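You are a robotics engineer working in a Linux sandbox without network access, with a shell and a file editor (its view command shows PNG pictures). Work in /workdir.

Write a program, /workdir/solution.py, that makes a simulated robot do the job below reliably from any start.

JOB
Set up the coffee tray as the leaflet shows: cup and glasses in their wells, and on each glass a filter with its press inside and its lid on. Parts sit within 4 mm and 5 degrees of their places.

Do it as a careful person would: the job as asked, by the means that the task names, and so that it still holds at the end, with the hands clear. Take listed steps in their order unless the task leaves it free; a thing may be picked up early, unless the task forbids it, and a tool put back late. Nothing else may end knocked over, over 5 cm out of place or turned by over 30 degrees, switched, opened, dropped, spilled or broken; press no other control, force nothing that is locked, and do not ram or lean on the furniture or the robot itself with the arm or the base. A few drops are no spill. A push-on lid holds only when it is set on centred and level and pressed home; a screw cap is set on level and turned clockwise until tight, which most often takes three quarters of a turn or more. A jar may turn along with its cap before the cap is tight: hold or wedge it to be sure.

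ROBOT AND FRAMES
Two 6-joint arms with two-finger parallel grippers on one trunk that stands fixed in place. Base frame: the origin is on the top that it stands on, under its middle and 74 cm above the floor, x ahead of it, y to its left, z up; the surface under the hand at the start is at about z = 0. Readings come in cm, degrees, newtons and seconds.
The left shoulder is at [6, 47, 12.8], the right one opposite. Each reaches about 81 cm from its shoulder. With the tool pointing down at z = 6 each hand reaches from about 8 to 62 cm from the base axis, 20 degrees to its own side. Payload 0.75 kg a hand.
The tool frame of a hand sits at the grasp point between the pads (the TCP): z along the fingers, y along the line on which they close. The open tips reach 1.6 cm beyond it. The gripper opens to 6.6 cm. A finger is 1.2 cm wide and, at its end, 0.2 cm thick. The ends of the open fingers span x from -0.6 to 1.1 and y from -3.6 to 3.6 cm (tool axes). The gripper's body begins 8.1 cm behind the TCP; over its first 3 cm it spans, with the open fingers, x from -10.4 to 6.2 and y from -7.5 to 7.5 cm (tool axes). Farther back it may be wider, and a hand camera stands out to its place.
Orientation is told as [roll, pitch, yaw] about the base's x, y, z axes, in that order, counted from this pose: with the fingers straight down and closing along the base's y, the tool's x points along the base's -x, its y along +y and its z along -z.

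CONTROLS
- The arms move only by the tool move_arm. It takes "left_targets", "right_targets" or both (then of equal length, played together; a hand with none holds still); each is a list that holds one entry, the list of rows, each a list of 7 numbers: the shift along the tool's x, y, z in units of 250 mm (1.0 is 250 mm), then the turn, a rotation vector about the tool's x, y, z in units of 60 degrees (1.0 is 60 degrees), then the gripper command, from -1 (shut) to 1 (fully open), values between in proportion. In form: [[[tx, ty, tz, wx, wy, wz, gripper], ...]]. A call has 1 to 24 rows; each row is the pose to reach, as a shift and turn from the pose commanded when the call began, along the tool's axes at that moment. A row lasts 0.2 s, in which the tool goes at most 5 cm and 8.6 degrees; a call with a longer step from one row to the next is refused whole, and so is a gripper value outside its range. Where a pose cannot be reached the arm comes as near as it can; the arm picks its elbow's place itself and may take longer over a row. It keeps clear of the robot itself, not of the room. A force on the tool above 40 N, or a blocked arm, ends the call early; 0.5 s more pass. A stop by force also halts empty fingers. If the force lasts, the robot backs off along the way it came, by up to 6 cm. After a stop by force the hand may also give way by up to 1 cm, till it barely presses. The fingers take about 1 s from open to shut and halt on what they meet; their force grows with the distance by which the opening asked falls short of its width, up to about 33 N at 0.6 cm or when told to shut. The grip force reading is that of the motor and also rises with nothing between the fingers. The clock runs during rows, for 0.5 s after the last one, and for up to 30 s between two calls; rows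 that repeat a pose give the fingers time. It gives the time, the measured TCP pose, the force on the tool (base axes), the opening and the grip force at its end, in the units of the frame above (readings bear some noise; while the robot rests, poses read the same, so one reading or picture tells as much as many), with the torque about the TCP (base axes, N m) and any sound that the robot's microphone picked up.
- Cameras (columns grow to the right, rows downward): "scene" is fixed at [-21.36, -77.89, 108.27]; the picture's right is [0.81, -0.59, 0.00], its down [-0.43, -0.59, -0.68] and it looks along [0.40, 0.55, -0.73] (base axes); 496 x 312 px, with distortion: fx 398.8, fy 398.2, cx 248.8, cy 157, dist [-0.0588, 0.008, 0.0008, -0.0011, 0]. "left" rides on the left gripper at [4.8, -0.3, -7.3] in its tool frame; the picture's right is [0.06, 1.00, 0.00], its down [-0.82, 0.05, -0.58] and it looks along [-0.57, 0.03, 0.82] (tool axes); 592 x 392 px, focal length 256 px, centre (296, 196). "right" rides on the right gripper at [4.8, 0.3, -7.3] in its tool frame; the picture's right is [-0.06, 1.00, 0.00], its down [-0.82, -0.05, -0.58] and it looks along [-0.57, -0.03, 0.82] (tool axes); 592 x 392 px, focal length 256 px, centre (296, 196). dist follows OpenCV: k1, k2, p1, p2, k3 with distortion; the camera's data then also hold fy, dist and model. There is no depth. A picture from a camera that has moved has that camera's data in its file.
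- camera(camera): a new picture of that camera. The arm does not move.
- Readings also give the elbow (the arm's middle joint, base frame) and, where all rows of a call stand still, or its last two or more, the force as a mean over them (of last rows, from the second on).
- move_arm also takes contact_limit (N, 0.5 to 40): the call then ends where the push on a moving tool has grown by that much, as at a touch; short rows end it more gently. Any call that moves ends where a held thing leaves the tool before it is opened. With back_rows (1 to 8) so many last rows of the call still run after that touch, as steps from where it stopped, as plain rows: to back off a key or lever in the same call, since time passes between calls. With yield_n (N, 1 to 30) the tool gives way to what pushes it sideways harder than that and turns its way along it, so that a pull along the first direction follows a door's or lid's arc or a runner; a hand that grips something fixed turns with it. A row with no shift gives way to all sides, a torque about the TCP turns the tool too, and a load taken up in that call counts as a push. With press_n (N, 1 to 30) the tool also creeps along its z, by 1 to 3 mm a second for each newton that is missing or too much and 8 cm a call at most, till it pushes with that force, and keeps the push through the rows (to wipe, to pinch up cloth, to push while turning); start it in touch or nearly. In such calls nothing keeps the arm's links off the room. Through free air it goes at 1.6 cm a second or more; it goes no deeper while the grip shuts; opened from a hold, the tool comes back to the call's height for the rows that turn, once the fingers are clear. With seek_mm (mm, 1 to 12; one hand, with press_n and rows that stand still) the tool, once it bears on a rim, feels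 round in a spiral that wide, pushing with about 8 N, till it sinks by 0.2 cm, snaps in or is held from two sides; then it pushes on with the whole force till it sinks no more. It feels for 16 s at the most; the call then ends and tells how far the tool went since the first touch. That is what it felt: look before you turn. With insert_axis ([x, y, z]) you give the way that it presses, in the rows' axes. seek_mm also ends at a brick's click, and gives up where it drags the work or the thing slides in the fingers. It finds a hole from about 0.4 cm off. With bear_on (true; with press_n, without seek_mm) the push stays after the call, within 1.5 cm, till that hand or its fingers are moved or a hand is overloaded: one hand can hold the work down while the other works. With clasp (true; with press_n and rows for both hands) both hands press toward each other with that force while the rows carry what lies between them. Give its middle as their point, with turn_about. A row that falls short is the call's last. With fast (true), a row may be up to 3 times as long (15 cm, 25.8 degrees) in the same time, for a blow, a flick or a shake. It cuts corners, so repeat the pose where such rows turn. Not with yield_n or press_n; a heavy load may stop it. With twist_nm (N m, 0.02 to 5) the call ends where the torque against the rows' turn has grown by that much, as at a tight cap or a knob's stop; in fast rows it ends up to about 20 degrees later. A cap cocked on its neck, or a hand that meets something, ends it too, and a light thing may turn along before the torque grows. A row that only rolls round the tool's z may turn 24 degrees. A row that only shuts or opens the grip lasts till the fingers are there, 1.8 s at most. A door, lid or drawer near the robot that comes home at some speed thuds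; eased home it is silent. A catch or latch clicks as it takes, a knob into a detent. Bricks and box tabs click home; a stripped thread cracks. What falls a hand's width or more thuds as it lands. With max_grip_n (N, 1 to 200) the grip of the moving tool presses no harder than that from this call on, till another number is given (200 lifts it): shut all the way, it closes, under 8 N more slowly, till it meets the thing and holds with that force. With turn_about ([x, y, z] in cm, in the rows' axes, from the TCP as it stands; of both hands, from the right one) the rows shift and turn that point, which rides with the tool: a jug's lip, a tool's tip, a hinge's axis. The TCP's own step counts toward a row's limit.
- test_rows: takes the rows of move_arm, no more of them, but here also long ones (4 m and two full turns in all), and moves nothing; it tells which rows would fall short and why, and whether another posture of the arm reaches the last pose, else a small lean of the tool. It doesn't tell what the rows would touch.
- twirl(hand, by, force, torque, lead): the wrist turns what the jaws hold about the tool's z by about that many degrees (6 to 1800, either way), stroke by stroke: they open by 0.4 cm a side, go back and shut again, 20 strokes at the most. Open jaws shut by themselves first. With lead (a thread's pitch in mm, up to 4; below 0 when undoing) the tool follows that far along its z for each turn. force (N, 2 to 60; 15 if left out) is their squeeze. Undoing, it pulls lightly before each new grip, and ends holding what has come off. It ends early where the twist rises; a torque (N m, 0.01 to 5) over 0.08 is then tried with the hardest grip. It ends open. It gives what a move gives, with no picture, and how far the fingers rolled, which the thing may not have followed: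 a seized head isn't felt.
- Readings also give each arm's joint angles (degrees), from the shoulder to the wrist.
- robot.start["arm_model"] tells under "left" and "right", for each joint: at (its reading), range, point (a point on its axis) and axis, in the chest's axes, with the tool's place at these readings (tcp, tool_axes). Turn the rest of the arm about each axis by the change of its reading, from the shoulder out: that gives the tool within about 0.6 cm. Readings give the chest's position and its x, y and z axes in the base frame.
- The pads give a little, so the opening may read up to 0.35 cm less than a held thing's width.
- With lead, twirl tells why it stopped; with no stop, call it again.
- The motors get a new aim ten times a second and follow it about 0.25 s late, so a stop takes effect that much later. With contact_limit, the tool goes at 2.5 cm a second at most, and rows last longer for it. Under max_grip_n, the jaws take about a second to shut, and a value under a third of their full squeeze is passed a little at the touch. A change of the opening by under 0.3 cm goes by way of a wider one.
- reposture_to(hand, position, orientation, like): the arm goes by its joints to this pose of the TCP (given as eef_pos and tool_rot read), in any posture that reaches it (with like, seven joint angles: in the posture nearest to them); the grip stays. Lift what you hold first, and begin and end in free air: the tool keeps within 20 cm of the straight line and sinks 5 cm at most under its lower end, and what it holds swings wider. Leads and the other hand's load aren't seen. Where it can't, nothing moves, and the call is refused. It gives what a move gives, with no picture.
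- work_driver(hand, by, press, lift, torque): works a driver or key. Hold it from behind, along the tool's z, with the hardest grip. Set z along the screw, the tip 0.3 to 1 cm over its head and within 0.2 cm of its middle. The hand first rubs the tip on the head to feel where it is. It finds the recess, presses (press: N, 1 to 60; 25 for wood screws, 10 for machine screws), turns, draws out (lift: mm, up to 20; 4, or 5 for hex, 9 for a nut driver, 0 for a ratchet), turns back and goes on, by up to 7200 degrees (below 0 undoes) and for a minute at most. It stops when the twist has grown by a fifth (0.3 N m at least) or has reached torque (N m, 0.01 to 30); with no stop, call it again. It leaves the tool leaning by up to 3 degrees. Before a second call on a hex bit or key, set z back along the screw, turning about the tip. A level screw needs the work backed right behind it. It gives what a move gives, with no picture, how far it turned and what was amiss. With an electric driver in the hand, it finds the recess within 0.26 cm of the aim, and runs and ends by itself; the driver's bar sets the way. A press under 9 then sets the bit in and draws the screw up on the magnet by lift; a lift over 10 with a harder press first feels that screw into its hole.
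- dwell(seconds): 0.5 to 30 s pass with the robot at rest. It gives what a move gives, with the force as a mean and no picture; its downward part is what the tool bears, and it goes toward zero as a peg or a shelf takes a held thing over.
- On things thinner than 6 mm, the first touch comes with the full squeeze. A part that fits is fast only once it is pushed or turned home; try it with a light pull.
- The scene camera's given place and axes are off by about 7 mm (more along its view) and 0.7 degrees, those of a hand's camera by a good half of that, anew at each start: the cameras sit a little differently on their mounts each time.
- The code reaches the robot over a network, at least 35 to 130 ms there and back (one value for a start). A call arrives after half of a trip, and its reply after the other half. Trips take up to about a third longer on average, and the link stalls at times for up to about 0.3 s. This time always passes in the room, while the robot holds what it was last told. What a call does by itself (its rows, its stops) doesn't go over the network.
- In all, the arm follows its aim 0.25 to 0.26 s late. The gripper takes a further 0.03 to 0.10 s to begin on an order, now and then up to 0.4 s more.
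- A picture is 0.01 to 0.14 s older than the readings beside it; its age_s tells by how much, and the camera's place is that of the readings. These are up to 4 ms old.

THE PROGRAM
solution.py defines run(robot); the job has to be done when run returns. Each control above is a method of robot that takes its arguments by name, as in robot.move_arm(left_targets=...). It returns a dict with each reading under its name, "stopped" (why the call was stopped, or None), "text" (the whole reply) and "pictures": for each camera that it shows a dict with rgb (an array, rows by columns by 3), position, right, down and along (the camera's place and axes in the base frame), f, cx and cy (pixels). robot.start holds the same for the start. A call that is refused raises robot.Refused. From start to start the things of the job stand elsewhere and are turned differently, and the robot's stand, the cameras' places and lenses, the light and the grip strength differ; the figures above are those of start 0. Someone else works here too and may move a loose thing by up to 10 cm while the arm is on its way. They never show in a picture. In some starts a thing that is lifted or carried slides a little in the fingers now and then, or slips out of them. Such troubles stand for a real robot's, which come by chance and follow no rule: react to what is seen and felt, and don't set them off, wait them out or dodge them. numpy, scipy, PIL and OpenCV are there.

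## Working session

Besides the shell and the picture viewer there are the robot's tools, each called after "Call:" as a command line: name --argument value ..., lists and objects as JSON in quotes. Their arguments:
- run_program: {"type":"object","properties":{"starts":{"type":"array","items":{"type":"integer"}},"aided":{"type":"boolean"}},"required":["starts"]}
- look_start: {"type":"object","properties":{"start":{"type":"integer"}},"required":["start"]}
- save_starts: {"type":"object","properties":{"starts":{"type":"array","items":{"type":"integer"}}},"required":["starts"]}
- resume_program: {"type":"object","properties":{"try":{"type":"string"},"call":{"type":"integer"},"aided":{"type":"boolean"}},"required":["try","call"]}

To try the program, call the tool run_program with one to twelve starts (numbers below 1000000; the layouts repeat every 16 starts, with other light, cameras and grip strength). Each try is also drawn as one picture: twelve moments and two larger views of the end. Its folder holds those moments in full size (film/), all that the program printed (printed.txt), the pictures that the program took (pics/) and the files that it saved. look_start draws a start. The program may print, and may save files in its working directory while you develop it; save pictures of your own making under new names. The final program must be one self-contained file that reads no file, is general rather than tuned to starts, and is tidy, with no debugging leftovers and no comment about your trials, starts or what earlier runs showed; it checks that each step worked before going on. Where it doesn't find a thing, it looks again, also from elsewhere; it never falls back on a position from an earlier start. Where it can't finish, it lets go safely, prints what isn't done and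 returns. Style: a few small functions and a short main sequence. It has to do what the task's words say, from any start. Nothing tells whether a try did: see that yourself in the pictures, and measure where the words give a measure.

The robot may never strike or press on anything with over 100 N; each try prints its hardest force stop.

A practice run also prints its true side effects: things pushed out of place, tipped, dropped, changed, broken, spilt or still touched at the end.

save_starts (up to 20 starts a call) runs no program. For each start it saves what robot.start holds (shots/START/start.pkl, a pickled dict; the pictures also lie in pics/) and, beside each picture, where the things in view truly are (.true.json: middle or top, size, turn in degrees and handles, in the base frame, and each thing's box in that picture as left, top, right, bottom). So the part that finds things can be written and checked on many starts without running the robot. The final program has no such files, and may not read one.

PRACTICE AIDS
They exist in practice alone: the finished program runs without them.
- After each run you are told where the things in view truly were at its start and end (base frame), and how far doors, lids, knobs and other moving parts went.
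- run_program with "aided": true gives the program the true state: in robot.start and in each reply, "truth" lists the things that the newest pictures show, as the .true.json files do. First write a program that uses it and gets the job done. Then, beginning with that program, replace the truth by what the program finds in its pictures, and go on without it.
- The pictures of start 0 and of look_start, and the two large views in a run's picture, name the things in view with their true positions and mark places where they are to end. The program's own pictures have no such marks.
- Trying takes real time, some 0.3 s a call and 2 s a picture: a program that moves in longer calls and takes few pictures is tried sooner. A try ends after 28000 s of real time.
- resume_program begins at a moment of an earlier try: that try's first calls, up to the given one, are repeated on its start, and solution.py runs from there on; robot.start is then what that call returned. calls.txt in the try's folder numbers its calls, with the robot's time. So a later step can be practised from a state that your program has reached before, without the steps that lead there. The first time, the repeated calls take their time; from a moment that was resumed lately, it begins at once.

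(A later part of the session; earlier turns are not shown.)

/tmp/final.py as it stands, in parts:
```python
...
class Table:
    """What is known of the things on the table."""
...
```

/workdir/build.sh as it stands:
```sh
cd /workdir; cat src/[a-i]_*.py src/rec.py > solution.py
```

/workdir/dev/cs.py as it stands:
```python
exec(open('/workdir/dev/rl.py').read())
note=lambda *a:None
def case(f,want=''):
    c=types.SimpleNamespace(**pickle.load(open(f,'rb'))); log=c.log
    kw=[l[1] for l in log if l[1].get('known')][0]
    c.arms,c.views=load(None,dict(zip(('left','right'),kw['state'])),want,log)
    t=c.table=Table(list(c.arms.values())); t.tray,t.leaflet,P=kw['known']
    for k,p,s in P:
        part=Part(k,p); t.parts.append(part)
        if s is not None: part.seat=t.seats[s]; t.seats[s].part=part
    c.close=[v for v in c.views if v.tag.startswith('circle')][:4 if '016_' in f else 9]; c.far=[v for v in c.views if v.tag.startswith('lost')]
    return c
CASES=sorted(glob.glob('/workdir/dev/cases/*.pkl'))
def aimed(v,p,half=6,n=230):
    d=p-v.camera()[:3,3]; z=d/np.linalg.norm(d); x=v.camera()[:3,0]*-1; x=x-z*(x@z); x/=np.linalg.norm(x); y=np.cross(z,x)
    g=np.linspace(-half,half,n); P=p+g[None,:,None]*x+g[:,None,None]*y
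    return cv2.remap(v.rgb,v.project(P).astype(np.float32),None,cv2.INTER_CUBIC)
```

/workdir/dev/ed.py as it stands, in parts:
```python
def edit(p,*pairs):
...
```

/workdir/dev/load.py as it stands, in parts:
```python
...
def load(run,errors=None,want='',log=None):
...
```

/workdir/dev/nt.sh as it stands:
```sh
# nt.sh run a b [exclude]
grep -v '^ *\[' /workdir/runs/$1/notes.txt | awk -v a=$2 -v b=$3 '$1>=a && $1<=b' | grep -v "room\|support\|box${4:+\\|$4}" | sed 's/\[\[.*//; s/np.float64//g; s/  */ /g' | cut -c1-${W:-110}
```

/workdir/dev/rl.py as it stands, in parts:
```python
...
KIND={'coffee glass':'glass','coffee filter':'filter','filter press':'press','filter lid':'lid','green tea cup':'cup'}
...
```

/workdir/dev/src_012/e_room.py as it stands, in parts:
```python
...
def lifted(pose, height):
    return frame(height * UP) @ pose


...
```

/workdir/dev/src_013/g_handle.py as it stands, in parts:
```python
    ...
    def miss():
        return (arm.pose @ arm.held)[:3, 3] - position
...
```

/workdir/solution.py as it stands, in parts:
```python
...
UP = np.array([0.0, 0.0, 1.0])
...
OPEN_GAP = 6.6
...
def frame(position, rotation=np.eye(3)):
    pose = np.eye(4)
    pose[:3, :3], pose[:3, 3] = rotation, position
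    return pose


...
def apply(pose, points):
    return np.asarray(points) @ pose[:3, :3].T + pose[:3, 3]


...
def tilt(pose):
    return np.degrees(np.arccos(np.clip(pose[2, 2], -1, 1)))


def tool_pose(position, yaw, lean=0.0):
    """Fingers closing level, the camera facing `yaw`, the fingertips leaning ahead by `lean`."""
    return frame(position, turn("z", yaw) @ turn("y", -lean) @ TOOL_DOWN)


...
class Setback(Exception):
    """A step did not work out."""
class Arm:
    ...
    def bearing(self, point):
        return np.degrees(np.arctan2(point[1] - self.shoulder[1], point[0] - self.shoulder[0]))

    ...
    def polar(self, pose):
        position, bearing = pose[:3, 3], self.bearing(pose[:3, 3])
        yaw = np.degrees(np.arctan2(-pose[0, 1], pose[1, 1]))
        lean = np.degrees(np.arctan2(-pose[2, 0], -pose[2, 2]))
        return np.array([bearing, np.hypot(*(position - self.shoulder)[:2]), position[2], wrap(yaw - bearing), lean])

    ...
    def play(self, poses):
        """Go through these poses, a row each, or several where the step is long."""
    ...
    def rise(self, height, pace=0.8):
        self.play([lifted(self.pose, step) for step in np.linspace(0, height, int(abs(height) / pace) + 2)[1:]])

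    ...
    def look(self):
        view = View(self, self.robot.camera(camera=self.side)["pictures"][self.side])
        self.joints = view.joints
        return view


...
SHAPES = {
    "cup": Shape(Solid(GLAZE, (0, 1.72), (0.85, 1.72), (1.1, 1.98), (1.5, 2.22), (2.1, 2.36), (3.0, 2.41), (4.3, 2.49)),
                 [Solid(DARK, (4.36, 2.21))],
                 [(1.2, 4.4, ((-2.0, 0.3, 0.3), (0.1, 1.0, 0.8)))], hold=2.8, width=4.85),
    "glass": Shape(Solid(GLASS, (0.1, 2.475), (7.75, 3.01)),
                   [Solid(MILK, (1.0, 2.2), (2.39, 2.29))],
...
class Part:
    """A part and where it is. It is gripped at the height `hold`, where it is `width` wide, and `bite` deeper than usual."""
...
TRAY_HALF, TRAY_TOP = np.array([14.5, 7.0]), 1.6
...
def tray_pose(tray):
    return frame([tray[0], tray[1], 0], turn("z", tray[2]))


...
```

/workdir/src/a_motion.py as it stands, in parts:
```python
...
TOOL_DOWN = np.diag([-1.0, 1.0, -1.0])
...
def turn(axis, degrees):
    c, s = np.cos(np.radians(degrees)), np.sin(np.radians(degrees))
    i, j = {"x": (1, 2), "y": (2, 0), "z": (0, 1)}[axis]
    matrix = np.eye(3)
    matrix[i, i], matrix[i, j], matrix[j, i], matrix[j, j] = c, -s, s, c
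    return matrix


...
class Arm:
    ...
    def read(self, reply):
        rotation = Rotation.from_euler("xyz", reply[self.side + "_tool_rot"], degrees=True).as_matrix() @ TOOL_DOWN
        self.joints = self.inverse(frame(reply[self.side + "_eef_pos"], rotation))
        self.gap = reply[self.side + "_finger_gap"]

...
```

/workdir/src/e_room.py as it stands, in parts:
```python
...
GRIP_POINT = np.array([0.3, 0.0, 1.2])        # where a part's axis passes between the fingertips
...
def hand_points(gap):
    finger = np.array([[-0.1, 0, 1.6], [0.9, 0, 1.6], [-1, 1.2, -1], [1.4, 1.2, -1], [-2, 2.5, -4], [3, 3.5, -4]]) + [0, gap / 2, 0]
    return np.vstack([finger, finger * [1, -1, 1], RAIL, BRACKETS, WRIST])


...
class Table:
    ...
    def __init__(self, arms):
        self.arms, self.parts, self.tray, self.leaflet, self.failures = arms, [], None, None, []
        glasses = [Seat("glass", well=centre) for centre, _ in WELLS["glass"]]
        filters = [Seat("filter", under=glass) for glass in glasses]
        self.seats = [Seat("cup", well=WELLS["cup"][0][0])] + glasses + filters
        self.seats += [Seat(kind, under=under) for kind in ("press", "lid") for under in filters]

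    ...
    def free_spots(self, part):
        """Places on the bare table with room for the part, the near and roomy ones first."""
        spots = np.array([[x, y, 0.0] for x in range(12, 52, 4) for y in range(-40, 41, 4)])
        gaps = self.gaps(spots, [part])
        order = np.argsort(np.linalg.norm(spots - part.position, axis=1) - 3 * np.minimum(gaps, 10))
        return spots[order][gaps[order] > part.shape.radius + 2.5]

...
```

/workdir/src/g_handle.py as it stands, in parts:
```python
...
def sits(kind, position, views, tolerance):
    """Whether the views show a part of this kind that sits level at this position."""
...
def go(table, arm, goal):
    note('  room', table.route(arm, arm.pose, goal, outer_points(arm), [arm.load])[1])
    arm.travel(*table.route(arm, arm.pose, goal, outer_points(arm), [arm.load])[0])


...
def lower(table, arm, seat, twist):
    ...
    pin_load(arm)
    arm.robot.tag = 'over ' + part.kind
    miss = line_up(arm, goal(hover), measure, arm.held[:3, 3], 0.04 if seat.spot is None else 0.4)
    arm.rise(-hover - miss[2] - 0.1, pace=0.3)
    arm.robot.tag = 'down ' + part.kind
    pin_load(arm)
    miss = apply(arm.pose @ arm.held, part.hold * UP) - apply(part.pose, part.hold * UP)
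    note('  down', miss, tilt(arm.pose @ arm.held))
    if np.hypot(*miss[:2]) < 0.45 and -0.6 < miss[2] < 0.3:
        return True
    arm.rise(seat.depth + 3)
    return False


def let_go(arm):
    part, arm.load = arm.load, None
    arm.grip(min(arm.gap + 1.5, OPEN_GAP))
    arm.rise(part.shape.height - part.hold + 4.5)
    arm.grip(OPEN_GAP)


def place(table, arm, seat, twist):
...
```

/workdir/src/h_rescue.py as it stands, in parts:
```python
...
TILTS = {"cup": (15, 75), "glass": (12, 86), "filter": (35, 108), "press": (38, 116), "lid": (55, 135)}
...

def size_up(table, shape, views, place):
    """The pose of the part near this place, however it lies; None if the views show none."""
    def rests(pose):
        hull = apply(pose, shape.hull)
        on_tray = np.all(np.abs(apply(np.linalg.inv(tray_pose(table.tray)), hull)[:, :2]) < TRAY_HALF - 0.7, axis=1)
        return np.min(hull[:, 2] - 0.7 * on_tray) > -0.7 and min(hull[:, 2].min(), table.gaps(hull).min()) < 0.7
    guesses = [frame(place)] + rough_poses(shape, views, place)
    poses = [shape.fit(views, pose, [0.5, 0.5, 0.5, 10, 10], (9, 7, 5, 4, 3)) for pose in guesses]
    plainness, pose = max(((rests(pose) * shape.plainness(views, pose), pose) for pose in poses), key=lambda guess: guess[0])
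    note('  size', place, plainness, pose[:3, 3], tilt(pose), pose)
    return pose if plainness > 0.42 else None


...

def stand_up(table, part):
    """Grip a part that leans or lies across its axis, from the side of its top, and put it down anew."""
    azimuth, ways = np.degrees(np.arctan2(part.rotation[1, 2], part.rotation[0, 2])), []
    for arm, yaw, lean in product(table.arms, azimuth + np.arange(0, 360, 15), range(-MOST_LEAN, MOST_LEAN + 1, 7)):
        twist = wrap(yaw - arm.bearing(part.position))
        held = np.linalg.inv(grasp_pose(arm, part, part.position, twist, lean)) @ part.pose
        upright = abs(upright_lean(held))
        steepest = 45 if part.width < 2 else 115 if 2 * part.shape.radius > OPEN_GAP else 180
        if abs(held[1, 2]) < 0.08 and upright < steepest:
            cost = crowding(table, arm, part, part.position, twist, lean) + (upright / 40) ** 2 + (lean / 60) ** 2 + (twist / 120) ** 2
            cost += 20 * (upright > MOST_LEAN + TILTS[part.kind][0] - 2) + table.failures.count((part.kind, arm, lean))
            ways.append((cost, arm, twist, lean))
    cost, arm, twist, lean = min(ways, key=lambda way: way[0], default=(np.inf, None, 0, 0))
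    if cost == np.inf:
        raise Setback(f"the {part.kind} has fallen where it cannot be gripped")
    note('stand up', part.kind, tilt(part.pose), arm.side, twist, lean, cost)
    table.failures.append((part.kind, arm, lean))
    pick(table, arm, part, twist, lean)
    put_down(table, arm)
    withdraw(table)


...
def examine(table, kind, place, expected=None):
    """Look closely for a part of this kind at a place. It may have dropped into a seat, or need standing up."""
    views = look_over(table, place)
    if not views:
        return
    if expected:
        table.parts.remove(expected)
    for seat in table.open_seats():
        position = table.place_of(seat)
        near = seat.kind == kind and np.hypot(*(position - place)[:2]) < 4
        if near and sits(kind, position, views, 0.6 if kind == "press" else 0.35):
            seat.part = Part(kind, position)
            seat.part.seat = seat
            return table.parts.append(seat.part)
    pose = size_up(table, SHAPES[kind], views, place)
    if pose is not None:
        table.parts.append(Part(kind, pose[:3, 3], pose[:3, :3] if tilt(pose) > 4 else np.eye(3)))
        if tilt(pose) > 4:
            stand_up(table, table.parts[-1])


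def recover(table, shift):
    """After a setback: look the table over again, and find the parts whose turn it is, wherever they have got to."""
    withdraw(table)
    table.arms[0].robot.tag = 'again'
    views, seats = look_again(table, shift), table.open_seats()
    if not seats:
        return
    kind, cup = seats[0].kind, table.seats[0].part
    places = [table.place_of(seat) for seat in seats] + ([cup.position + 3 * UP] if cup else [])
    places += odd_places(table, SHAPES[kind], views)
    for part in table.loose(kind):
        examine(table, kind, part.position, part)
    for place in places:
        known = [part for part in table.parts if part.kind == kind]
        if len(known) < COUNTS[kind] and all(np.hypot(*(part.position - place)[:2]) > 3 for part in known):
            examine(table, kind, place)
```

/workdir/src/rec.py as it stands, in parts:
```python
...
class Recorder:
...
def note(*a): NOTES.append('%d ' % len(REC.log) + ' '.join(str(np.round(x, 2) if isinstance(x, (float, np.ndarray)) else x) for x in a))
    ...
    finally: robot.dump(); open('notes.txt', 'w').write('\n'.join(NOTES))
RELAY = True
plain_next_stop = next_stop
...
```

View /workdir/v.png

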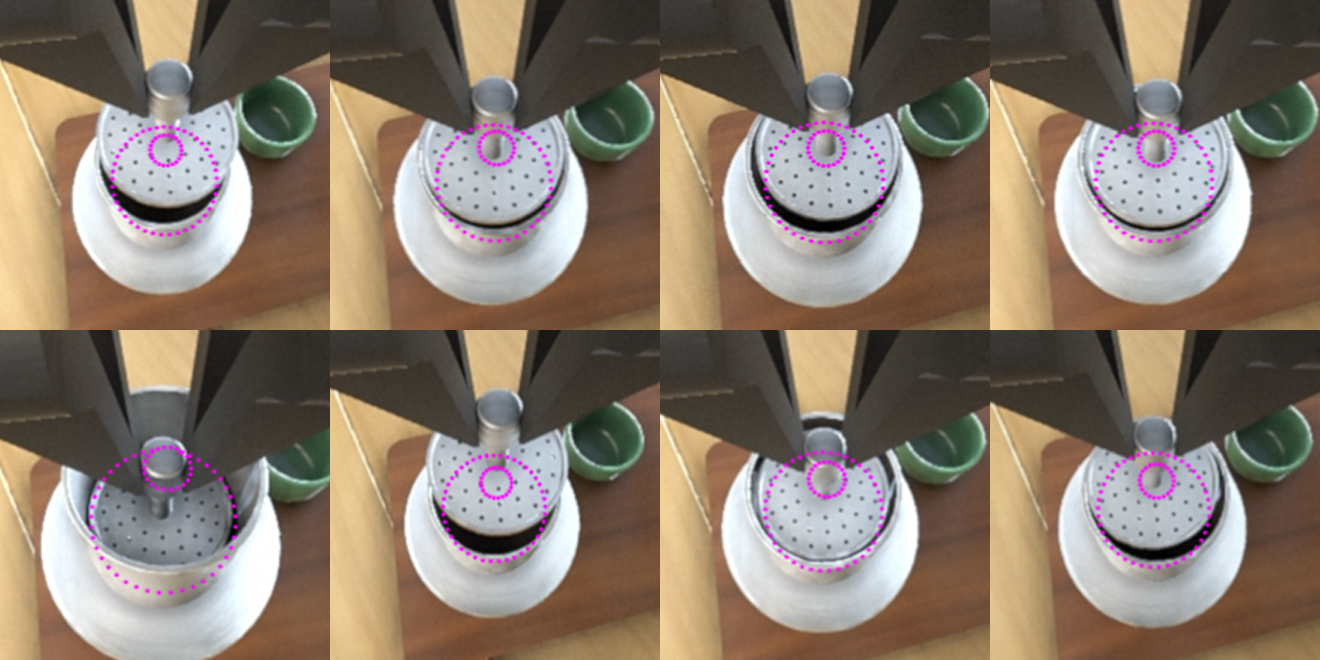

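```bash
cd /workdir && cat dev/slides.py; cat dev/rl.py; ls runs | sed 's/_start.*//' | uniq -c
```

```text
import sys,glob,re,numpy as np,pickle
for pat in sys.argv[1:]:
  for r in sorted(glob.glob('/workdir/runs/%s_*'%pat),key=lambda r:int(r.split('start')[1])):
    try: notes=open(r+'/notes.txt').read().split('\n')
    except: continue
    T={}
    for l in open(r+'/calls.txt'):
        m=re.match(r'\s*(\d+)\D+?([\d.]+) s',l)
        if m: T[int(m[1])]=float(m[2])
    cur=None; rows=[]
    def flush():
        if rows and (max(np.linalg.norm(x[1][:3]) for x in rows[1:] or [(0,np.zeros(6))])>0.2 or np.linalg.norm(rows[0][1][:3])>0.3 or lost):
            print(r.split('/')[-1],cur,'LOST' if lost else '',' | '.join('%d: x%.2f z%.2f p%.0f c%.1f'%(n,v[0],v[2],v[4],c) for n,v,c in rows if np.linalg.norm(v[:3])>0.12),'(%d looks)'%len(rows))
    lost=False
    for l in notes:
        w=l.split()
        if len(w)>2 and w[1] in ('cup','glass','filter','press','lid') and w[2] in('left','right'):
            flush(); cur=w[1]; rows=[]; lost=False
        if 'slipped' in l: lost=True
        if len(w)>2 and w[1]=='held':
            v=np.array(re.search(r'\[(.*)\]',l)[1].split(),float); rows.append((int(w[0]),v,float(l.split(']')[1].split()[0])))
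    flush()
exec(open('/workdir/dev/load.py').read())
KIND={'coffee glass':'glass','coffee filter':'filter','filter press':'press','filter lid':'lid','green tea cup':'cup'}
def runlog(run,want=''):
    log=pickle.load(open(run+'/log.pkl','rb'))
    st=[l[1]['state'] for l in log if l[1].get('state') is not None]
    arms,views=load(run,dict(zip(('left','right'),st[-1])) if st else None,want,log)
    return log,arms,views
def crop(v,s=1.6): return cv2.resize(v.rgb[0:250,140:452],None,fx=s,fy=s,interpolation=cv2.INTER_CUBIC)
      3 006
     12 009
      2 011
      8 012
      6 013
     10 015
      8 016
      8 017
     12 018
     12 019
     12 020
      4 021
```

```bash
cd /workdir && cat > dev/sl2.py <<'EOF'
# true slides and slip-outs per carry
exec(open('/workdir/dev/rl.py').read())
import glob
tot={}
for pat in sys.argv[1:]:
  for r in sorted(glob.glob('/workdir/runs/%s_*'%pat),key=lambda r:int(r.split('start')[1])):
    log=pickle.load(open(r+'/log.pkl','rb')); out=[]; cur=None; mv=None
    for i,(n,kw,o) in enumerate(log):
        if n=='move_arm':
            s='left' if 'left_targets' in kw else 'right'; mv=o
            if cur and s==cur['s'] and 'left the tool' in (o['stopped'] or ''): out.append('%s LOST@%.0fs'%(cur['k'],o['time']-cur['t'])); tot[cur['k']]=tot.get(cur['k'],0)+o['time']-cur['t']; cur=None
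        elif n=='camera':
            tag=kw['tag'].split()
            if tag[0] in('lifted','peek','over','down') and mv is not None:
                s=kw['camera']; p=np.array(mv[s+'_eef_pos']); T=[t for t in o.get('truth',[]) if KIND.get(t['name'])==tag[1]]
                if not T: continue
                t=min(T,key=lambda t:np.linalg.norm(t['centre']-p)); R=Rotation.from_euler('xyz',mv[s+'_tool_rot'],degrees=True).as_matrix()@TOOL_DOWN
                rel=R.T@(t['centre']-p)
                if cur is None: cur=dict(k=tag[1],s=s,t=mv['time'],rel=rel,tilt=t['tilt'])
                d=rel-cur['rel']
                if abs(d[2])>0.3 and tag[0]!='down' or abs(t['tilt']-cur['tilt'])>5: out.append('%s dz%.1f dt%d @%.0fs'%(cur['k'],d[2],t['tilt']-cur['tilt'],mv['time']-cur['t']))
                cur['rel'],cur['tilt']=rel,t['tilt']
            elif cur: tot[cur['k']]=tot.get(cur['k'],0)+mv['time']-cur['t']; cur=None
    if out: print(r.split('/')[-1],'; '.join(out))
print(tot)
EOF
python3 dev/sl2.py 013 015 018 019 020 021
```

```text
013_start2 glass dz-0.3 dt-2 @5s
013_start3 cup dz0.0 dt-7 @47s; glass dz0.5 dt-1 @7s
013_start6 filter LOST@2s
015_start3 glass dz0.4 dt-1 @5s; press dz0.4 dt0 @4s; lid dz0.6 dt1 @4s
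015_start8 cup dz-0.7 dt1 @3s; cup dz0.9 dt-1 @10s; cup dz-0.0 dt6 @14s; press dz0.3 dt1 @9s; press dz0.3 dt0 @2s; lid dz0.5 dt-4 @10s; lid LOST@16s
015_start13 glass dz2.3 dt0 @2s; glass dz-0.1 dt-7 @16s; lid dz0.4 dt-1 @6s
015_start14 press dz0.5 dt0 @17s
018_start18 cup dz-0.7 dt0 @5s; glass dz1.4 dt0 @2s; press dz0.6 dt0 @3s
018_start19 glass dz0.5 dt0 @8s; glass dz-0.4 dt0 @12s; press dz0.4 dt1 @4s; lid dz0.6 dt0 @5s; lid dz0.5 dt-1 @5s
018_start21 filter dz0.6 dt1 @8s; press dz0.3 dt0 @4s
018_start24 cup dz-0.7 dt0 @3s
018_start27 filter dz0.4 dt0 @7s; filter dz0.4 dt0 @9s; press dz0.4 dt1 @10s
019_start20 lid dz1.1 dt2 @4s; lid dz-1.1 dt-2 @8s
019_start29 press dz0.3 dt0 @3s
019_start30 cup dz0.3 dt0 @6s; filter LOST@3s; filter LOST@3s
019_start32 glass dz-1.3 dt-3 @21s; glass dz0.6 dt1 @23s; glass dz0.9 dt-2 @26s
019_start34 press dz-0.3 dt0 @4s; lid dz-0.5 dt0 @6s
019_start35 glass dz0.4 dt-1 @5s; filter dz0.4 dt-1 @3s; press dz0.4 dt0 @4s; lid dz0.3 dt1 @4s
020_start39 lid dz-0.0 dt-6 @4s
020_start40 cup dz-1.1 dt1 @3s
020_start42 cup dz-0.4 dt0 @9s; cup dz-0.5 dt1 @14s; press dz0.4 dt-1 @7s
020_start43 lid dz0.6 dt0 @4s
020_start44 cup dz-0.5 dt0 @30s
020_start45 lid dz0.4 dt0 @3s
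021_start49 filter dz0.7 dt-1 @2s
021_start50 press dz0.7 dt1 @39s; press LOST@49s
{'cup': 1636.300000000001, 'glass': 2876.0, 'filter': 2880.7999999999997, 'press': 3067.2000000000007, 'lid': 2563.600000000001}
```

```bash
cd /workdir && W=130 sh dev/nt.sh 021_start50 560 830 'over\|pin\|miss' | head -40; cat dev/t40.py; ls dev/cases | wc -l; cat dev/mk_cases.py | head -40; cat dev/ed.py
```

```text
565 again [ 37.42 -5.95 161.58] [('lid', [42.4, 37.7]), ('press', [48.1, -38.7]), ('lid', [59.2, -26.7]), ('press', [30.2, -12.7])
574 size [ 48.11 -38.68 0. ] 0.89 [ 47.97 -38.67 0.31] 0.72 
585 size [ 30.23 -12.66 0. ] 0.64 [ 28.94 -12.82 2.15] 117.19 
585 SETBACK the press has fallen where it cannot be gripped
623 again [ 37.42 -5.98 161.69] [('lid', [59.3, -26.7]), ('lid', [42.5, 37.7]), ('press', [48.1, -38.7])]
632 size [ 48.06 -38.66 0. ] 0.89 [ 47.97 -38.67 0.3 ] 0.63 
641 sits press [0. 0. 0.] 0.0 0.0
641 size [29.04 -4.26 10.5 ] 0.37 [28.71 -4.75 14.32] 166.69 
650 sits press [ 0.08 -0.05 -0.01] 0.06 0.0
650 size [45.18 -9.6 10.5 ] 0.33 [44.63 -9.92 14.27] 143.24 
659 size [38.3 -3.32 3.8 ] 0.54 [38.11 -3.39 5.38] 33.85 
659 stand up press 33.85 right -20.73 -7 1.34
668 SETBACK the fingers did not close on the press
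710 again [ 37.46 -5.98 161.59] [('lid', [42.4, 37.7]), ('lid', [59.4, -26.8]), ('press', [48.1, -38.7])]
719 size [ 48.09 -38.68 0. ] 0.88 [ 47.97 -38.69 0.32] 1.13 
728 sits press [0. 0. 0.] 0.0 0.0
728 size [29.07 -4.24 10.5 ] 0.38 [28.75 -4.74 14.3 ] 167.16 
736 sits press [-0. -0.02 -0. ] 0.02 0.0
736 size [45.2 -9.61 10.5 ] 0.3 [44.62 -9.93 14.28] 143.33 
745 size [38.34 -3.32 3.8 ] 0.54 [38.08 -3.37 5.35] 32.72 
745 stand up press 32.72 right -20.97 -7 2.2
752 SETBACK the fingers did not close on the press
794 again [ 37.43 -5.97 161.58] [('lid', [42.4, 37.7]), ('press', [48.1, -38.7]), ('lid', [59.3, -26.7]), ('press', [30.1, -12.7])
803 size [ 48.09 -38.7 0. ] 0.9 [ 47.98 -38.68 0.3 ] 0.68 
814 size [ 30.15 -12.7 0. ] 0.64 [ 28.94 -12.82 2.16] 116.98 
814 SETBACK the press has fallen where it cannot be gripped
# size_up over cases: t40.py pattern [show]
exec(open('/workdir/dev/cs.py').read())
import re
ims=[]; rng=np.random.default_rng(1); last=[]
def note(*a): last[:]=a
for f in CASES:
    h=pickle.load(open(f,'rb'))
    if not re.search(sys.argv[1],'%s %s t%d'%(h['name'],h['kind'],h['tilt'])): continue
    c=case(f,'circle'); sh=SHAPES[c.kind]; rng=np.random.default_rng(int(c.name.split('_')[-1]))
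    if not c.close: print(c.name,'no views'); continue
    place=getattr(c,'place',None)
    if place is None: place=np.r_[c.centre[:2]+rng.normal(0,1,2),0 if c.centre[2]<8 else round(c.centre[2]-sh.height/2,1)]
    c.table.parts=[p for p in c.table.parts if p.seat or p.kind!=c.kind]
    hide(c.close,[p for p in c.table.parts if np.hypot(*(p.position-place)[:2])>2 and not (p.kind==c.kind and np.hypot(*(p.position-c.centre)[:2])<4)])
    t=time.time(); pose=size_up(c.table,sh,c.close,place) if size_up.__code__.co_argcount==4 else size_up(sh,c.close,place); pose=last[5] if len(last)>5 else pose
    if pose is None: print(c.name,c.kind,len(c.close),'true',c.tilt,'NONE',last[2:]); continue
    err=apply(pose,[0,0,sh.height/2])-c.centre
    print('%-12s %-6s n%d true %3d fit %3.0f plain %.2f'%(c.name,c.kind,len(c.close),c.tilt,tilt(pose),last[2]),err,'z %.1f low %.2f'%(c.centre[2],apply(pose,sh.hull)[:,2].min()),'%.0fs'%(time.time()-t),'  <<<' if abs(tilt(pose)-c.tilt)>6 or last[2]<.5 or np.linalg.norm(err)>1 else '',flush=True)
    if len(sys.argv)>2:
        for v in c.close:
            v.rgb=v.rgb.copy()
            if sys.argv[2]=='o':
              for x,y in v.project(placed(sh.outline(v.camera(),pose),pose)[:,:3]): cv2.circle(v.rgb,(int(x*8),int(y*8)),6,(255,0,255),-1,cv2.LINE_AA,3)
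        ims+=([aimed(v,c.centre,6,230) for v in c.close]+[np.zeros((230,230,3),np.uint8)]*5)[:5]
if ims: show(ims,5,flip=False)
61
# cut the dropped cases out of the logs: sweep + circle pictures, what was known, and the truth
exec(open('/workdir/dev/rl.py').read())
import re,os
os.makedirs('dev/cases',exist_ok=True)
for run in sorted(glob.glob('runs/%s_*'%sys.argv[1])):
    log=pickle.load(open(run+'/log.pkl','rb'))
    for l in open(run+'/notes.txt'):
        m=re.match(r'(\d+) LIES (\w+) (\[.*?\]) (\d+) (\[.*?\])',l)
        if not m: continue
        i=int(m[1]); a=i
        while log[a-1][1].get('tag')=='lost '+m[2]: a-=1
        b=i
        while b<len(log) and log[b][1].get('tag')=='circle '+m[2] and b<i+14: b+=1
        sub=[log[0]]+log[a:b]; n=0
        sub=[sub[0]]+[(n,kw,o if n=='camera' else {k:v for k,v in o.items() if k!='pictures'}) for n,kw,o in sub[1:]]
        pickle.dump(dict(log=sub,kind=m[2],centre=np.array(eval(m[3])),tilt=int(m[4]),name='%s_%d'%(run[5:].replace('start',''),i)),open('dev/cases/%s_%d.pkl'%(run[5:].replace('start',''),i),'wb'))
    del log
def edit(p,*pairs):
    s=open(p).read()
    for a,b in pairs:
        if isinstance(a,tuple):
            i=s.index(a[0]); j=s.index(a[1],i) if a[1] else len(s); s=s[:i]+b+s[j:]
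        else:
            assert s.count(a)==1,(p,a,s.count(a)); s=s.replace(a,b)
    open(p,'w').write(s)
```

```bash
cd /workdir && cp -r src dev/src_021 && cat > /tmp/e.py <<'EOF'
exec(open('dev/ed.py').read())
edit('src/g_handle.py',
 ("and -0.6 < miss[2] < 0.3:", "and -0.6 < miss[2] < max(0.3, seat.depth / 3):"),
 (("    let_go(arm)\n    arm.robot.tag = 'after ", None), '''    let_go(arm)
    arm.robot.tag = 'after ' + part.kind
    if seat.spot is None:
        if not sits(part.kind, part.position, [arm.look()], 0.4):
            raise Setback(f"the {part.kind} does not sit as it should")
        part.seat, seat.part = seat, part
'''))
edit('src/e_room.py',
 ("        self.arms, self.parts, self.tray, self.leaflet, self.failures = arms, [], None, None, []\n",
  "        self.arms, self.parts, self.tray, self.leaflet = arms, [], None, None\n        self.failures, self.searched = [], []       # the grips that have failed, and where lost parts were sought\n"))
edit('src/h_rescue.py',
 (("def size_up(", "    guesses = [frame(place)]"), '''def size_up(table, kind, views, place):
    """The pose of the part near this place, however it lies; None if the views show none."""
    shape = SHAPES[kind]

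    def rests(pose):
        hull = apply(pose, shape.hull)
        on_tray = np.all(np.abs(apply(np.linalg.inv(tray_pose(table.tray)), hull)[:, :2]) < TRAY_HALF - 0.7, axis=1)
        steady = hull[:, 2].min() < 0.7 and np.abs(tilt(pose) - [0, TILTS[kind][1], 180]).min() < 15
        return np.min(hull[:, 2] - 0.7 * on_tray) > -0.7 and (steady or table.gaps(hull).min() < 0.7)
'''),
 ("size_up(table, SHAPES[kind], views, place)", "size_up(table, kind, views, place)"),
 ('''    if cost == np.inf:
        raise Setback(f"the {part.kind} has fallen where it cannot be gripped")
''', '''    if cost == np.inf:
        push_clear(table, part)
        raise Setback(f"the {part.kind} had fallen where it could not be gripped")
'''),
 ("def stand_up(table, part):", '''def push_clear(table, part):
    """Push a part with the fingertips towards a free spot, if there is room for that."""
    middle, hull = apply(part.pose, part.shape.height / 2 * UP), apply(part.pose, part.shape.hull)
    points, best = hand_points(1.5), (0.4, None, [])
    for spot in table.free_spots(part)[:15]:
        steps = np.linspace(0, 1, 5)[:, None, None] * (spot - middle) * [1, 1, 0]
        gaps = [table.gaps(hull + step, [part]).min() for step in steps]
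        if min(gaps) < min(gaps[0], 1) - 0.3 or np.linalg.norm(steps[-1]) < 5:
            continue
        track = middle + np.outer(np.arange(-5.5, 5, 0.7), steps[-1] / np.linalg.norm(steps[-1]))
        for arm, twist, lean in product(table.arms, range(-120, 121, 30), (0, 20, -20, 40, -40)):
            poses = [tool_pose(point, arm.bearing(middle) + twist, lean) @ frame(-GRIP_POINT) for point in track]
            room = min(table.room(arm, [poses[0], lifted(poses[0], 7)], points), table.room(arm, poses[::3], points, [part]), 1)
            best = max(best, (room, arm, poses), key=lambda way: way[0])
    room, arm, poses = best
    note('push', room, arm and (arm.side, arm.polar(poses[0]), poses[0][:3, 3], poses[-1][:3, 3]))
    if arm:
        arm.gap_asked = 1.5
        go(table, arm, lifted(poses[0], 7))
        arm.rise((poses[0] - arm.pose)[2, 3], pace=0.5)
        arm.play(poses)


def stand_up(table, part):'''),
 ('''    for place in places:
        known''', '''    for place in sorted(places, key=lambda place: sum(np.linalg.norm(place - other) < 3 for other in table.searched)):
        known'''),
 ('''> 3 for part in known):
            examine''', '''> 3 for part in known):
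            table.searched.append(place)
            examine'''))
edit('src/rec.py', ("RELAY = True", "RELAY = False"))
edit('dev/t40.py', ("size_up(c.table,sh,c.close,place) if size_up.__code__.co_argcount==4 else size_up(sh,c.close,place)", "size_up(c.table,c.kind,c.close,place)"))
EOF
python3 /tmp/e.py
cat > dev/mkres.py <<'EOF'
# mkres.py run logindex: a solution.py that takes up an earlier try after a setback
import sys,pickle,os,numpy as np
exec(open('/workdir/dev/rl.py').read())
run,n=sys.argv[1],int(sys.argv[2]); log=pickle.load(open('runs/%s/log.pkl'%run,'rb'))
kw=[l[1] for l in log[:n+1] if l[1].get('known')][-1]; s=log[0][2]
start={k:v for k,v in s.items() if k in('chest position','arm_model') or k.endswith(('_tool_rot','_eef_pos','_finger_gap'))}
start['pictures']={c:{k:np.array(v).tolist() for k,v in p.items() if k in('right','down','along','position')} for c,p in s['pictures'].items()}
tray,leaflet,parts=kw['known']
os.system('sh build.sh')
open('solution.py','a').write('''
START=%r
STATE=%r
def first_look(table, shift):
    errors, tray, leaflet, parts = STATE
    for arm, e in zip(table.arms, errors):
        arm.errors = np.array(e); arm.read(REC._r.start); arm.gap_asked = arm.gap
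    table.tray, table.leaflet = np.array(tray), np.array(leaflet)
    for k, p, s in parts:
        part = Part(k, p)
        if s is not None: part.seat = table.seats[s]; part.seat.part = part
        if s is not None or p[2] < 1: table.parts.append(part)
    REC.state = [arm.errors for arm in table.arms]
    recover(table, shift)
plain_init = Recorder.__init__
def init(self, robot):
    plain_init(self, robot); self.start = START
Recorder.__init__ = init
'''%(start,([e.tolist() for e in kw['state']],tray.tolist(),leaflet.tolist(),[(k,p.tolist(),s) for k,p,s in parts])))
EOF
python3 dev/mkres.py 021_start50 437 && python3 -c "import solution" && sed -n 432,440p runs/021_start50/calls.txt | cut -c1-120; cat dev/load.py dev/cs.py | head -60
```

```text
432 616.6 s move_arm
433 616.7 s camera
434 618.6 s move_arm
435 620.0 s move_arm
436 621.7 s move_arm
437 625.8 s move_arm
438 626.6 s move_arm
439 628.1 s move_arm
440 628.2 s camera
import sys,pickle,types,glob,time
for f in sorted(glob.glob('/workdir/src/[a-h]_*.py')): exec(compile(open(f).read(),f,'exec'))
np.set_printoptions(precision=2,suppress=True,linewidth=170,sign=' ')
RUNS=sorted(glob.glob('/workdir/runs/006_*')+glob.glob('/workdir/runs/009_*'),key=lambda r:int(r.split('start')[1]))
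def load(run,errors=None,want='',log=None):
    log=log or pickle.load(open(run+'/log.pkl','rb')); rb=types.SimpleNamespace(start=log[0][2])
    arms={s:Arm(rb,s) for s in ('left','right')}; views=[]
    if errors is not None:
        for s in arms: arms[s].errors=errors[s]
    for i,(name,kw,o) in enumerate(log[1:]):
        if name=='move_arm':
            for a in arms.values(): a.read(o)
        if name=='camera' and want in kw['tag']:
            v=View(arms[kw['camera']],o['pictures'][kw['camera']]); v.tag=kw['tag']; v.truth=o.get('truth'); v.call=i+1; v.rgb=o['pictures'][kw['camera']]['rgb']; views.append(v)
    return arms,views
def truth(views,name):
    out={}
    for v in views:
        for t in v.truth:
            if t['name']==name: out[tuple(t['centre'])]=t
    return list(out.values())
def grid(ims,n):
    ims=list(ims)
    while len(ims)%n: ims.append(0*ims[0])
    return np.vstack([np.hstack(ims[i:i+n]) for i in range(0,len(ims),n)])
def show(ims,n,scale=1,flip=True):
    ims=[np.ascontiguousarray(i[::-1,::-1] if flip else i) for i in ims]
    cv2.imwrite('/workdir/v.png',cv2.resize(grid(ims,n),None,fx=scale,fy=scale,interpolation=cv2.INTER_AREA if scale<1 else cv2.INTER_CUBIC)[:,:,::-1])
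exec(open('/workdir/dev/rl.py').read())
note=lambda *a:None
def case(f,want=''):
    c=types.SimpleNamespace(**pickle.load(open(f,'rb'))); log=c.log
    kw=[l[1] for l in log if l[1].get('known')][0]
    c.arms,c.views=load(None,dict(zip(('left','right'),kw['state'])),want,log)
    t=c.table=Table(list(c.arms.values())); t.tray,t.leaflet,P=kw['known']
    for k,p,s in P:
        part=Part(k,p); t.parts.append(part)
        if s is not None: part.seat=t.seats[s]; t.seats[s].part=part
    c.close=[v for v in c.views if v.tag.startswith('circle')][:4 if '016_' in f else 9]; c.far=[v for v in c.views if v.tag.startswith('lost')]
    return c
CASES=sorted(glob.glob('/workdir/dev/cases/*.pkl'))
def aimed(v,p,half=6,n=230):
    d=p-v.camera()[:3,3]; z=d/np.linalg.norm(d); x=v.camera()[:3,0]*-1; x=x-z*(x@z); x/=np.linalg.norm(x); y=np.cross(z,x)
    g=np.linspace(-half,half,n); P=p+g[None,:,None]*x+g[:,None,None]*y
    return cv2.remap(v.rgb,v.project(P).astype(np.float32),None,cv2.INTER_CUBIC)
```

Call:
resume_program --try "021_start50" --call 437 --aided true

```text
start 50: the program ran to its end; ended at 927 s after 300 calls; force stops 0; side effects: none; picture: runs/022_start50/film.png
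truly, at the start (base frame, cm): coffee tray middle [37.8, -6.0, 0.8], turned 162.0 degrees; coffee glass middle [46.2, 14.4, 3.9], turned 91.0 degrees; coffee filter middle [14.1, 3.9, 2.9], turned -8.0 degrees; filter press middle [37.2, 11.3, 1.9], turned -14.0 degrees; filter lid middle [42.4, 38.0, 1.7], turned 98.0 degrees; coffee glass middle [44.6, -26.3, 3.9], turned -174.0 degrees; coffee filter middle [30.3, -23.1, 2.9], turned -91.0 degrees; filter press middle [48.9, -38.5, 1.9], turned 144.0 degrees; filter lid middle [60.1, -26.4, 1.7], turned 167.0 degrees; green tea cup middle [24.4, -35.1, 2.2], turned 15.0 degrees; leaflet middle [67.8, 3.8, 13.3], turned -87.0 degrees
truly, at the end (base frame, cm): coffee tray middle [37.8, -6.0, 0.8], turned 162.0 degrees; coffee glass middle [29.5, -4.4, 4.7], turned 64.0 degrees; coffee filter middle [29.5, -4.6, 10.8], turned -34.0 degrees; filter press middle [31.1, -13.0, 1.4], turned -75.0 degrees; filter lid middle [42.4, 38.0, 1.7], turned 98.0 degrees; coffee glass middle [45.6, -9.6, 4.7], turned -160.0 degrees; coffee filter middle [45.7, -9.6, 10.8], turned -93.0 degrees; filter press middle [48.9, -38.5, 1.9], turned 144.0 degrees; filter lid middle [60.1, -26.4, 1.7], turned 167.0 degrees; green tea cup middle [38.8, -3.3, 3.0], turned 39.0 degrees
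the right arm refused a move: 1.0030303030303034 is not a number from -1 to 1
the right arm refused a move: 1.0030303030303034 is not a number from -1 to 1
the right arm refused a move: 1.0030303030303034 is not a number from -1 to 1
the right arm refused a move: 1.0030303030303034 is not a number from -1 to 1
the right arm refused a move: 1.0030303030303034 is not a number from -1 to 1
the right arm refused a move: 1.0030303030303034 is not a number from -1 to 1
the right arm refused a move: 1.0030303030303034 is not a number from -1 to 1
the right arm refused a move: 1.0030303030303034 is not a number from -1 to 1
the right arm refused a move: 1.0030303030303034 is not a number from -1 to 1
the right arm refused a move: 1.0030303030303034 is not a number from -1 to 1
the right arm refused a move: 1.0030303030303034 is not a number from -1 to 1
the right arm refused a move: 1.0030303030303034 is not a number from -1 to 1
the right arm refused a move: 1.0030303030303034 is not a number from -1 to 1
the right arm refused a move: 1.0030303030303034 is not a number from -1 to 1
the right arm refused a move: 1.0030303030303034 is not a number from -1 to 1
Not in place: press, press, lid, lid
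```

```bash
cd /workdir && timeout 570 python3 dev/t40.py . 2>&1 | cut -c1-120 | grep -v "^0.*xxxx" | awk '/<<</{print; n++} {m++} END{print n" of "m" flagged"}'
```

```text
016_1_487    press  n3 true 116 fit 119 plain 0.30 [-0.29  0.22 -0.6 ] z 3.0 low 1.01 2s   <<<
016_6_295    press  n3 true   0 fit 161 plain 0.40 [-0.16  0.04  0.31] z 12.4 low 10.79 2s   <<<
016_7_496    press  n3 true   0 fit 163 plain 0.42 [-0.32  0.1   0.16] z 12.4 low 10.64 2s   <<<
016_9_319    press  n3 true   0 fit  55 plain 0.11 [ 2.8   1.21  2.57] z 12.4 low 12.09 3s   <<<
017_4_543    press  n3 true   0 fit  47 plain 0.33 [-0.19  0.18 -0.96] z 15.6 low 11.76 2s   <<<
017_6_522    press  n2 true   0 fit 129 plain 0.59 [ 1.18  1.8  -3.83] z 7.1 low 1.68 1s   <<<
017_6_769    press  n3 true   0 fit   1 plain 0.42 [-0.13  0.38  0.15] z 7.1 low 5.40 2s   <<<
7 of 61 flagged
```

```bash
cd /workdir && sed -i 's/arm.gap_asked = arm.gap$/arm.gap_asked = min(arm.gap, OPEN_GAP)/' dev/mkres.py && python3 dev/mkres.py 021_start50 437 && python3 -c "import solution" && grep -c "min(arm.gap, OPEN_GAP)" solution.py
```

```text
1
```

Call:
resume_program --try "021_start50" --call 437 --aided true

```text
start 50: the program ran to its end; ended at 2598 s after 1199 calls; force stops 0; side effects: none; picture: runs/023_start50/film.png
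truly, at the start (base frame, cm): coffee tray middle [37.8, -6.0, 0.8], turned 162.0 degrees; coffee glass middle [46.2, 14.4, 3.9], turned 91.0 degrees; coffee filter middle [14.1, 3.9, 2.9], turned -8.0 degrees; filter press middle [37.2, 11.3, 1.9], turned -14.0 degrees; filter lid middle [42.4, 38.0, 1.7], turned 98.0 degrees; coffee glass middle [44.6, -26.3, 3.9], turned -174.0 degrees; coffee filter middle [30.3, -23.1, 2.9], turned -91.0 degrees; filter press middle [48.9, -38.5, 1.9], turned 144.0 degrees; filter lid middle [60.1, -26.4, 1.7], turned 167.0 degrees; green tea cup middle [24.4, -35.1, 2.2], turned 15.0 degrees; leaflet middle [67.8, 3.8, 13.3], turned -87.0 degrees
truly, at the end (base frame, cm): coffee tray middle [37.8, -6.0, 0.8], turned 162.0 degrees; coffee glass middle [29.5, -4.4, 4.7], turned 64.0 degrees; coffee filter middle [29.5, -4.6, 10.8], turned -34.0 degrees; filter press middle [31.1, -13.0, 1.4], turned -75.0 degrees; filter lid middle [42.4, 38.0, 1.7], turned 98.0 degrees; coffee glass middle [45.6, -9.6, 4.7], turned -159.0 degrees; coffee filter middle [45.5, -9.5, 10.8], turned -91.0 degrees; filter press middle [48.9, -38.5, 1.9], turned 144.0 degrees; filter lid middle [60.1, -26.4, 1.7], turned 167.0 degrees; green tea cup middle [38.8, -3.3, 3.0], turned 39.0 degrees
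the press had fallen where it could not be gripped
the fingers did not close on the press
the press had fallen where it could not be gripped
the press had fallen where it could not be gripped
the fingers did not close on the press
the press had fallen where it could not be gripped
the press had fallen where it could not be gripped
the fingers did not close on the press
the press had fallen where it could not be gripped
the press had fallen where it could not be gripped
the fingers did not close on the press
the press had fallen where it could not be gripped
the press had fallen where it could not be gripped
the fingers did not close on the press
the press had fallen where it could not be gripped
Not in place: press, press, lid, lid
```

```bash
cd /workdir && W=130 sh dev/nt.sh 023_start50 0 260 'over\|pin\|miss' | head -30
cat > dev/t45.py <<'EOF'
exec(open('/workdir/dev/rl.py').read())
note=print
log=pickle.load(open('runs/021_start50/log.pkl','rb')); kw=[l[1] for l in log[:480] if l[1].get('known')][-1]
arms,_=load(None,dict(zip(('left','right'),kw['state'])),'zzz',log[:3]); t=Table(list(arms.values())); t.tray,t.leaflet,P=kw['known']
for k,p,s in P:
    if s is not None or p[2]<1: t.parts.append(Part(k,p))
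part=Part('press',[28.94,-12.82,2.15],turn('z',-4)@turn('y',117)); t.parts.append(part)
middle, hull = apply(part.pose, part.shape.height / 2 * UP), apply(part.pose, part.shape.hull)
print(t.tray,middle,[(p.kind,p.position) for p in t.parts])
for spot in t.free_spots(part)[:15]:
    steps = np.linspace(0, 1, 5)[:, None, None] * (spot - middle) * [1, 1, 0]
    print(spot,np.array([t.gaps(hull + step, [part]).min() for step in steps]))
EOF
python3 dev/t45.py
```

```text
39 again [ 37.43 -5.96 161.56] [('lid', [42.4, 37.7]), ('press', [48.1, -38.7]), ('lid', [59.3, -26.7]), ('press', [30.2, -12.5])]
48 size [ 48.08 -38.71 0. ] 0.88 [ 47.98 -38.67 0.31] 0.58 
59 size [ 30.19 -12.53 0. ] 0.64 [ 28.95 -12.83 2.13] 117.19 
59 push 0.4 None
59 SETBACK the press had fallen where it could not be gripped
97 again [ 37.43 -6.01 161.61] [('lid', [42.5, 37.7]), ('lid', [59.4, -26.8]), ('press', [48.1, -38.7])]
106 size [ 48.06 -38.67 0. ] 0.9 [ 47.97 -38.68 0.32] 1.19 
115 sits press [0. 0. 0.] 0.0 0.0
115 size [29.05 -4.27 10.5 ] 0.38 [28.76 -4.76 14.31] 167.01 
124 sits press [ 0. -0.1 -0.01] 0.08 0.0
124 size [45.18 -9.64 10.5 ] 0.34 [45.65 -9.54 14.3 ] 165.05 
133 size [38.32 -3.35 3.8 ] 0.54 [38.12 -3.4 5.36] 33.75 
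133 stand up press 33.75 right -21.22 -7 1.28
148 SETBACK the fingers did not close on the press
190 again [ 37.43 -5.97 161.56] [('lid', [42.4, 37.7]), ('lid', [59.4, -26.7]), ('press', [48.1, -38.7])]
199 size [ 48.1 -38.7 0. ] 0.89 [ 47.97 -38.67 0.31] 0.54 
209 size [ 30. -13. 0.] 0.66 [ 28.95 -12.83 2.13] 117.39 
209 push 0.4 None
209 SETBACK the press had fallen where it could not be gripped
247 again [ 37.43 -5.95 161.59] [('lid', [42.4, 37.7]), ('press', [48.1, -38.7]), ('lid', [59.3, -26.7]), ('press', [30.2, -12.5])
256 size [ 48.09 -38.7 0. ] 0.9 [ 47.97 -38.68 0.3 ] 0.85 
[ 37.46  -5.95 161.53] [ 30.56 -12.93   1.32] [('cup', array([38.35, -3.3 ,  0.8 ])), ('glass', array([29.09, -4.21,  0.8 ])), ('glass', array([45.21, -9.59,  0.8 ])), ('filter', array([29.09, -4.21,  7.9 ])), ('filter', array([45.21, -9.59,  7.9 ])), ('lid', array([ 42.36,  37.69,   0.  ])), ('lid', array([ 59.36, -26.72,   0.  ])), ('press', array([ 48.08, -38.69,   0.  ])), ('press', array([ 28.94, -12.82,   2.15]))]
[ 24. -20.   0.] [ 0.24  2.17  4.37  6.56  8.76]
[ 28. -20.   0.] [ 0.24  1.86  3.74  5.61  7.49]
[ 28. -24.   0.] [  0.24   2.81   5.63   8.46  11.29]
[ 20. -20.   0.] [  0.24   2.49   5.     7.51  10.03]
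[ 32. -24.   0.] [  0.24   2.49   5.     7.51  10.02]
[ 24. -24.   0.] [  0.24   3.12   6.27   9.41  12.55]
[ 36. -24.   0.] [ 0.24  2.17  4.36  6.56  8.75]
[ 32. -20.   0.] [ 0.24  1.54  3.1   4.66  6.23]
[ 20. -24.   0.] [  0.24   3.44   6.9   10.36  13.65]
[ 16. -20.   0.] [  0.24   2.81   5.64   8.47  11.29]
[ 28. -28.   0.] [  0.24   3.75   7.53  11.3   15.08]
[ 16. -16.   0.] [ 0.24  1.86  3.74  5.62  7.5 ]
[ 20. -16.   0.] [ 0.24  1.54  3.11  4.67  6.23]
[ 32. -28.   0.] [  0.24   3.44   6.9   10.35  13.81]
[ 24. -16.   0.] [ 0.24  1.22  2.47  3.72  4.97]
```

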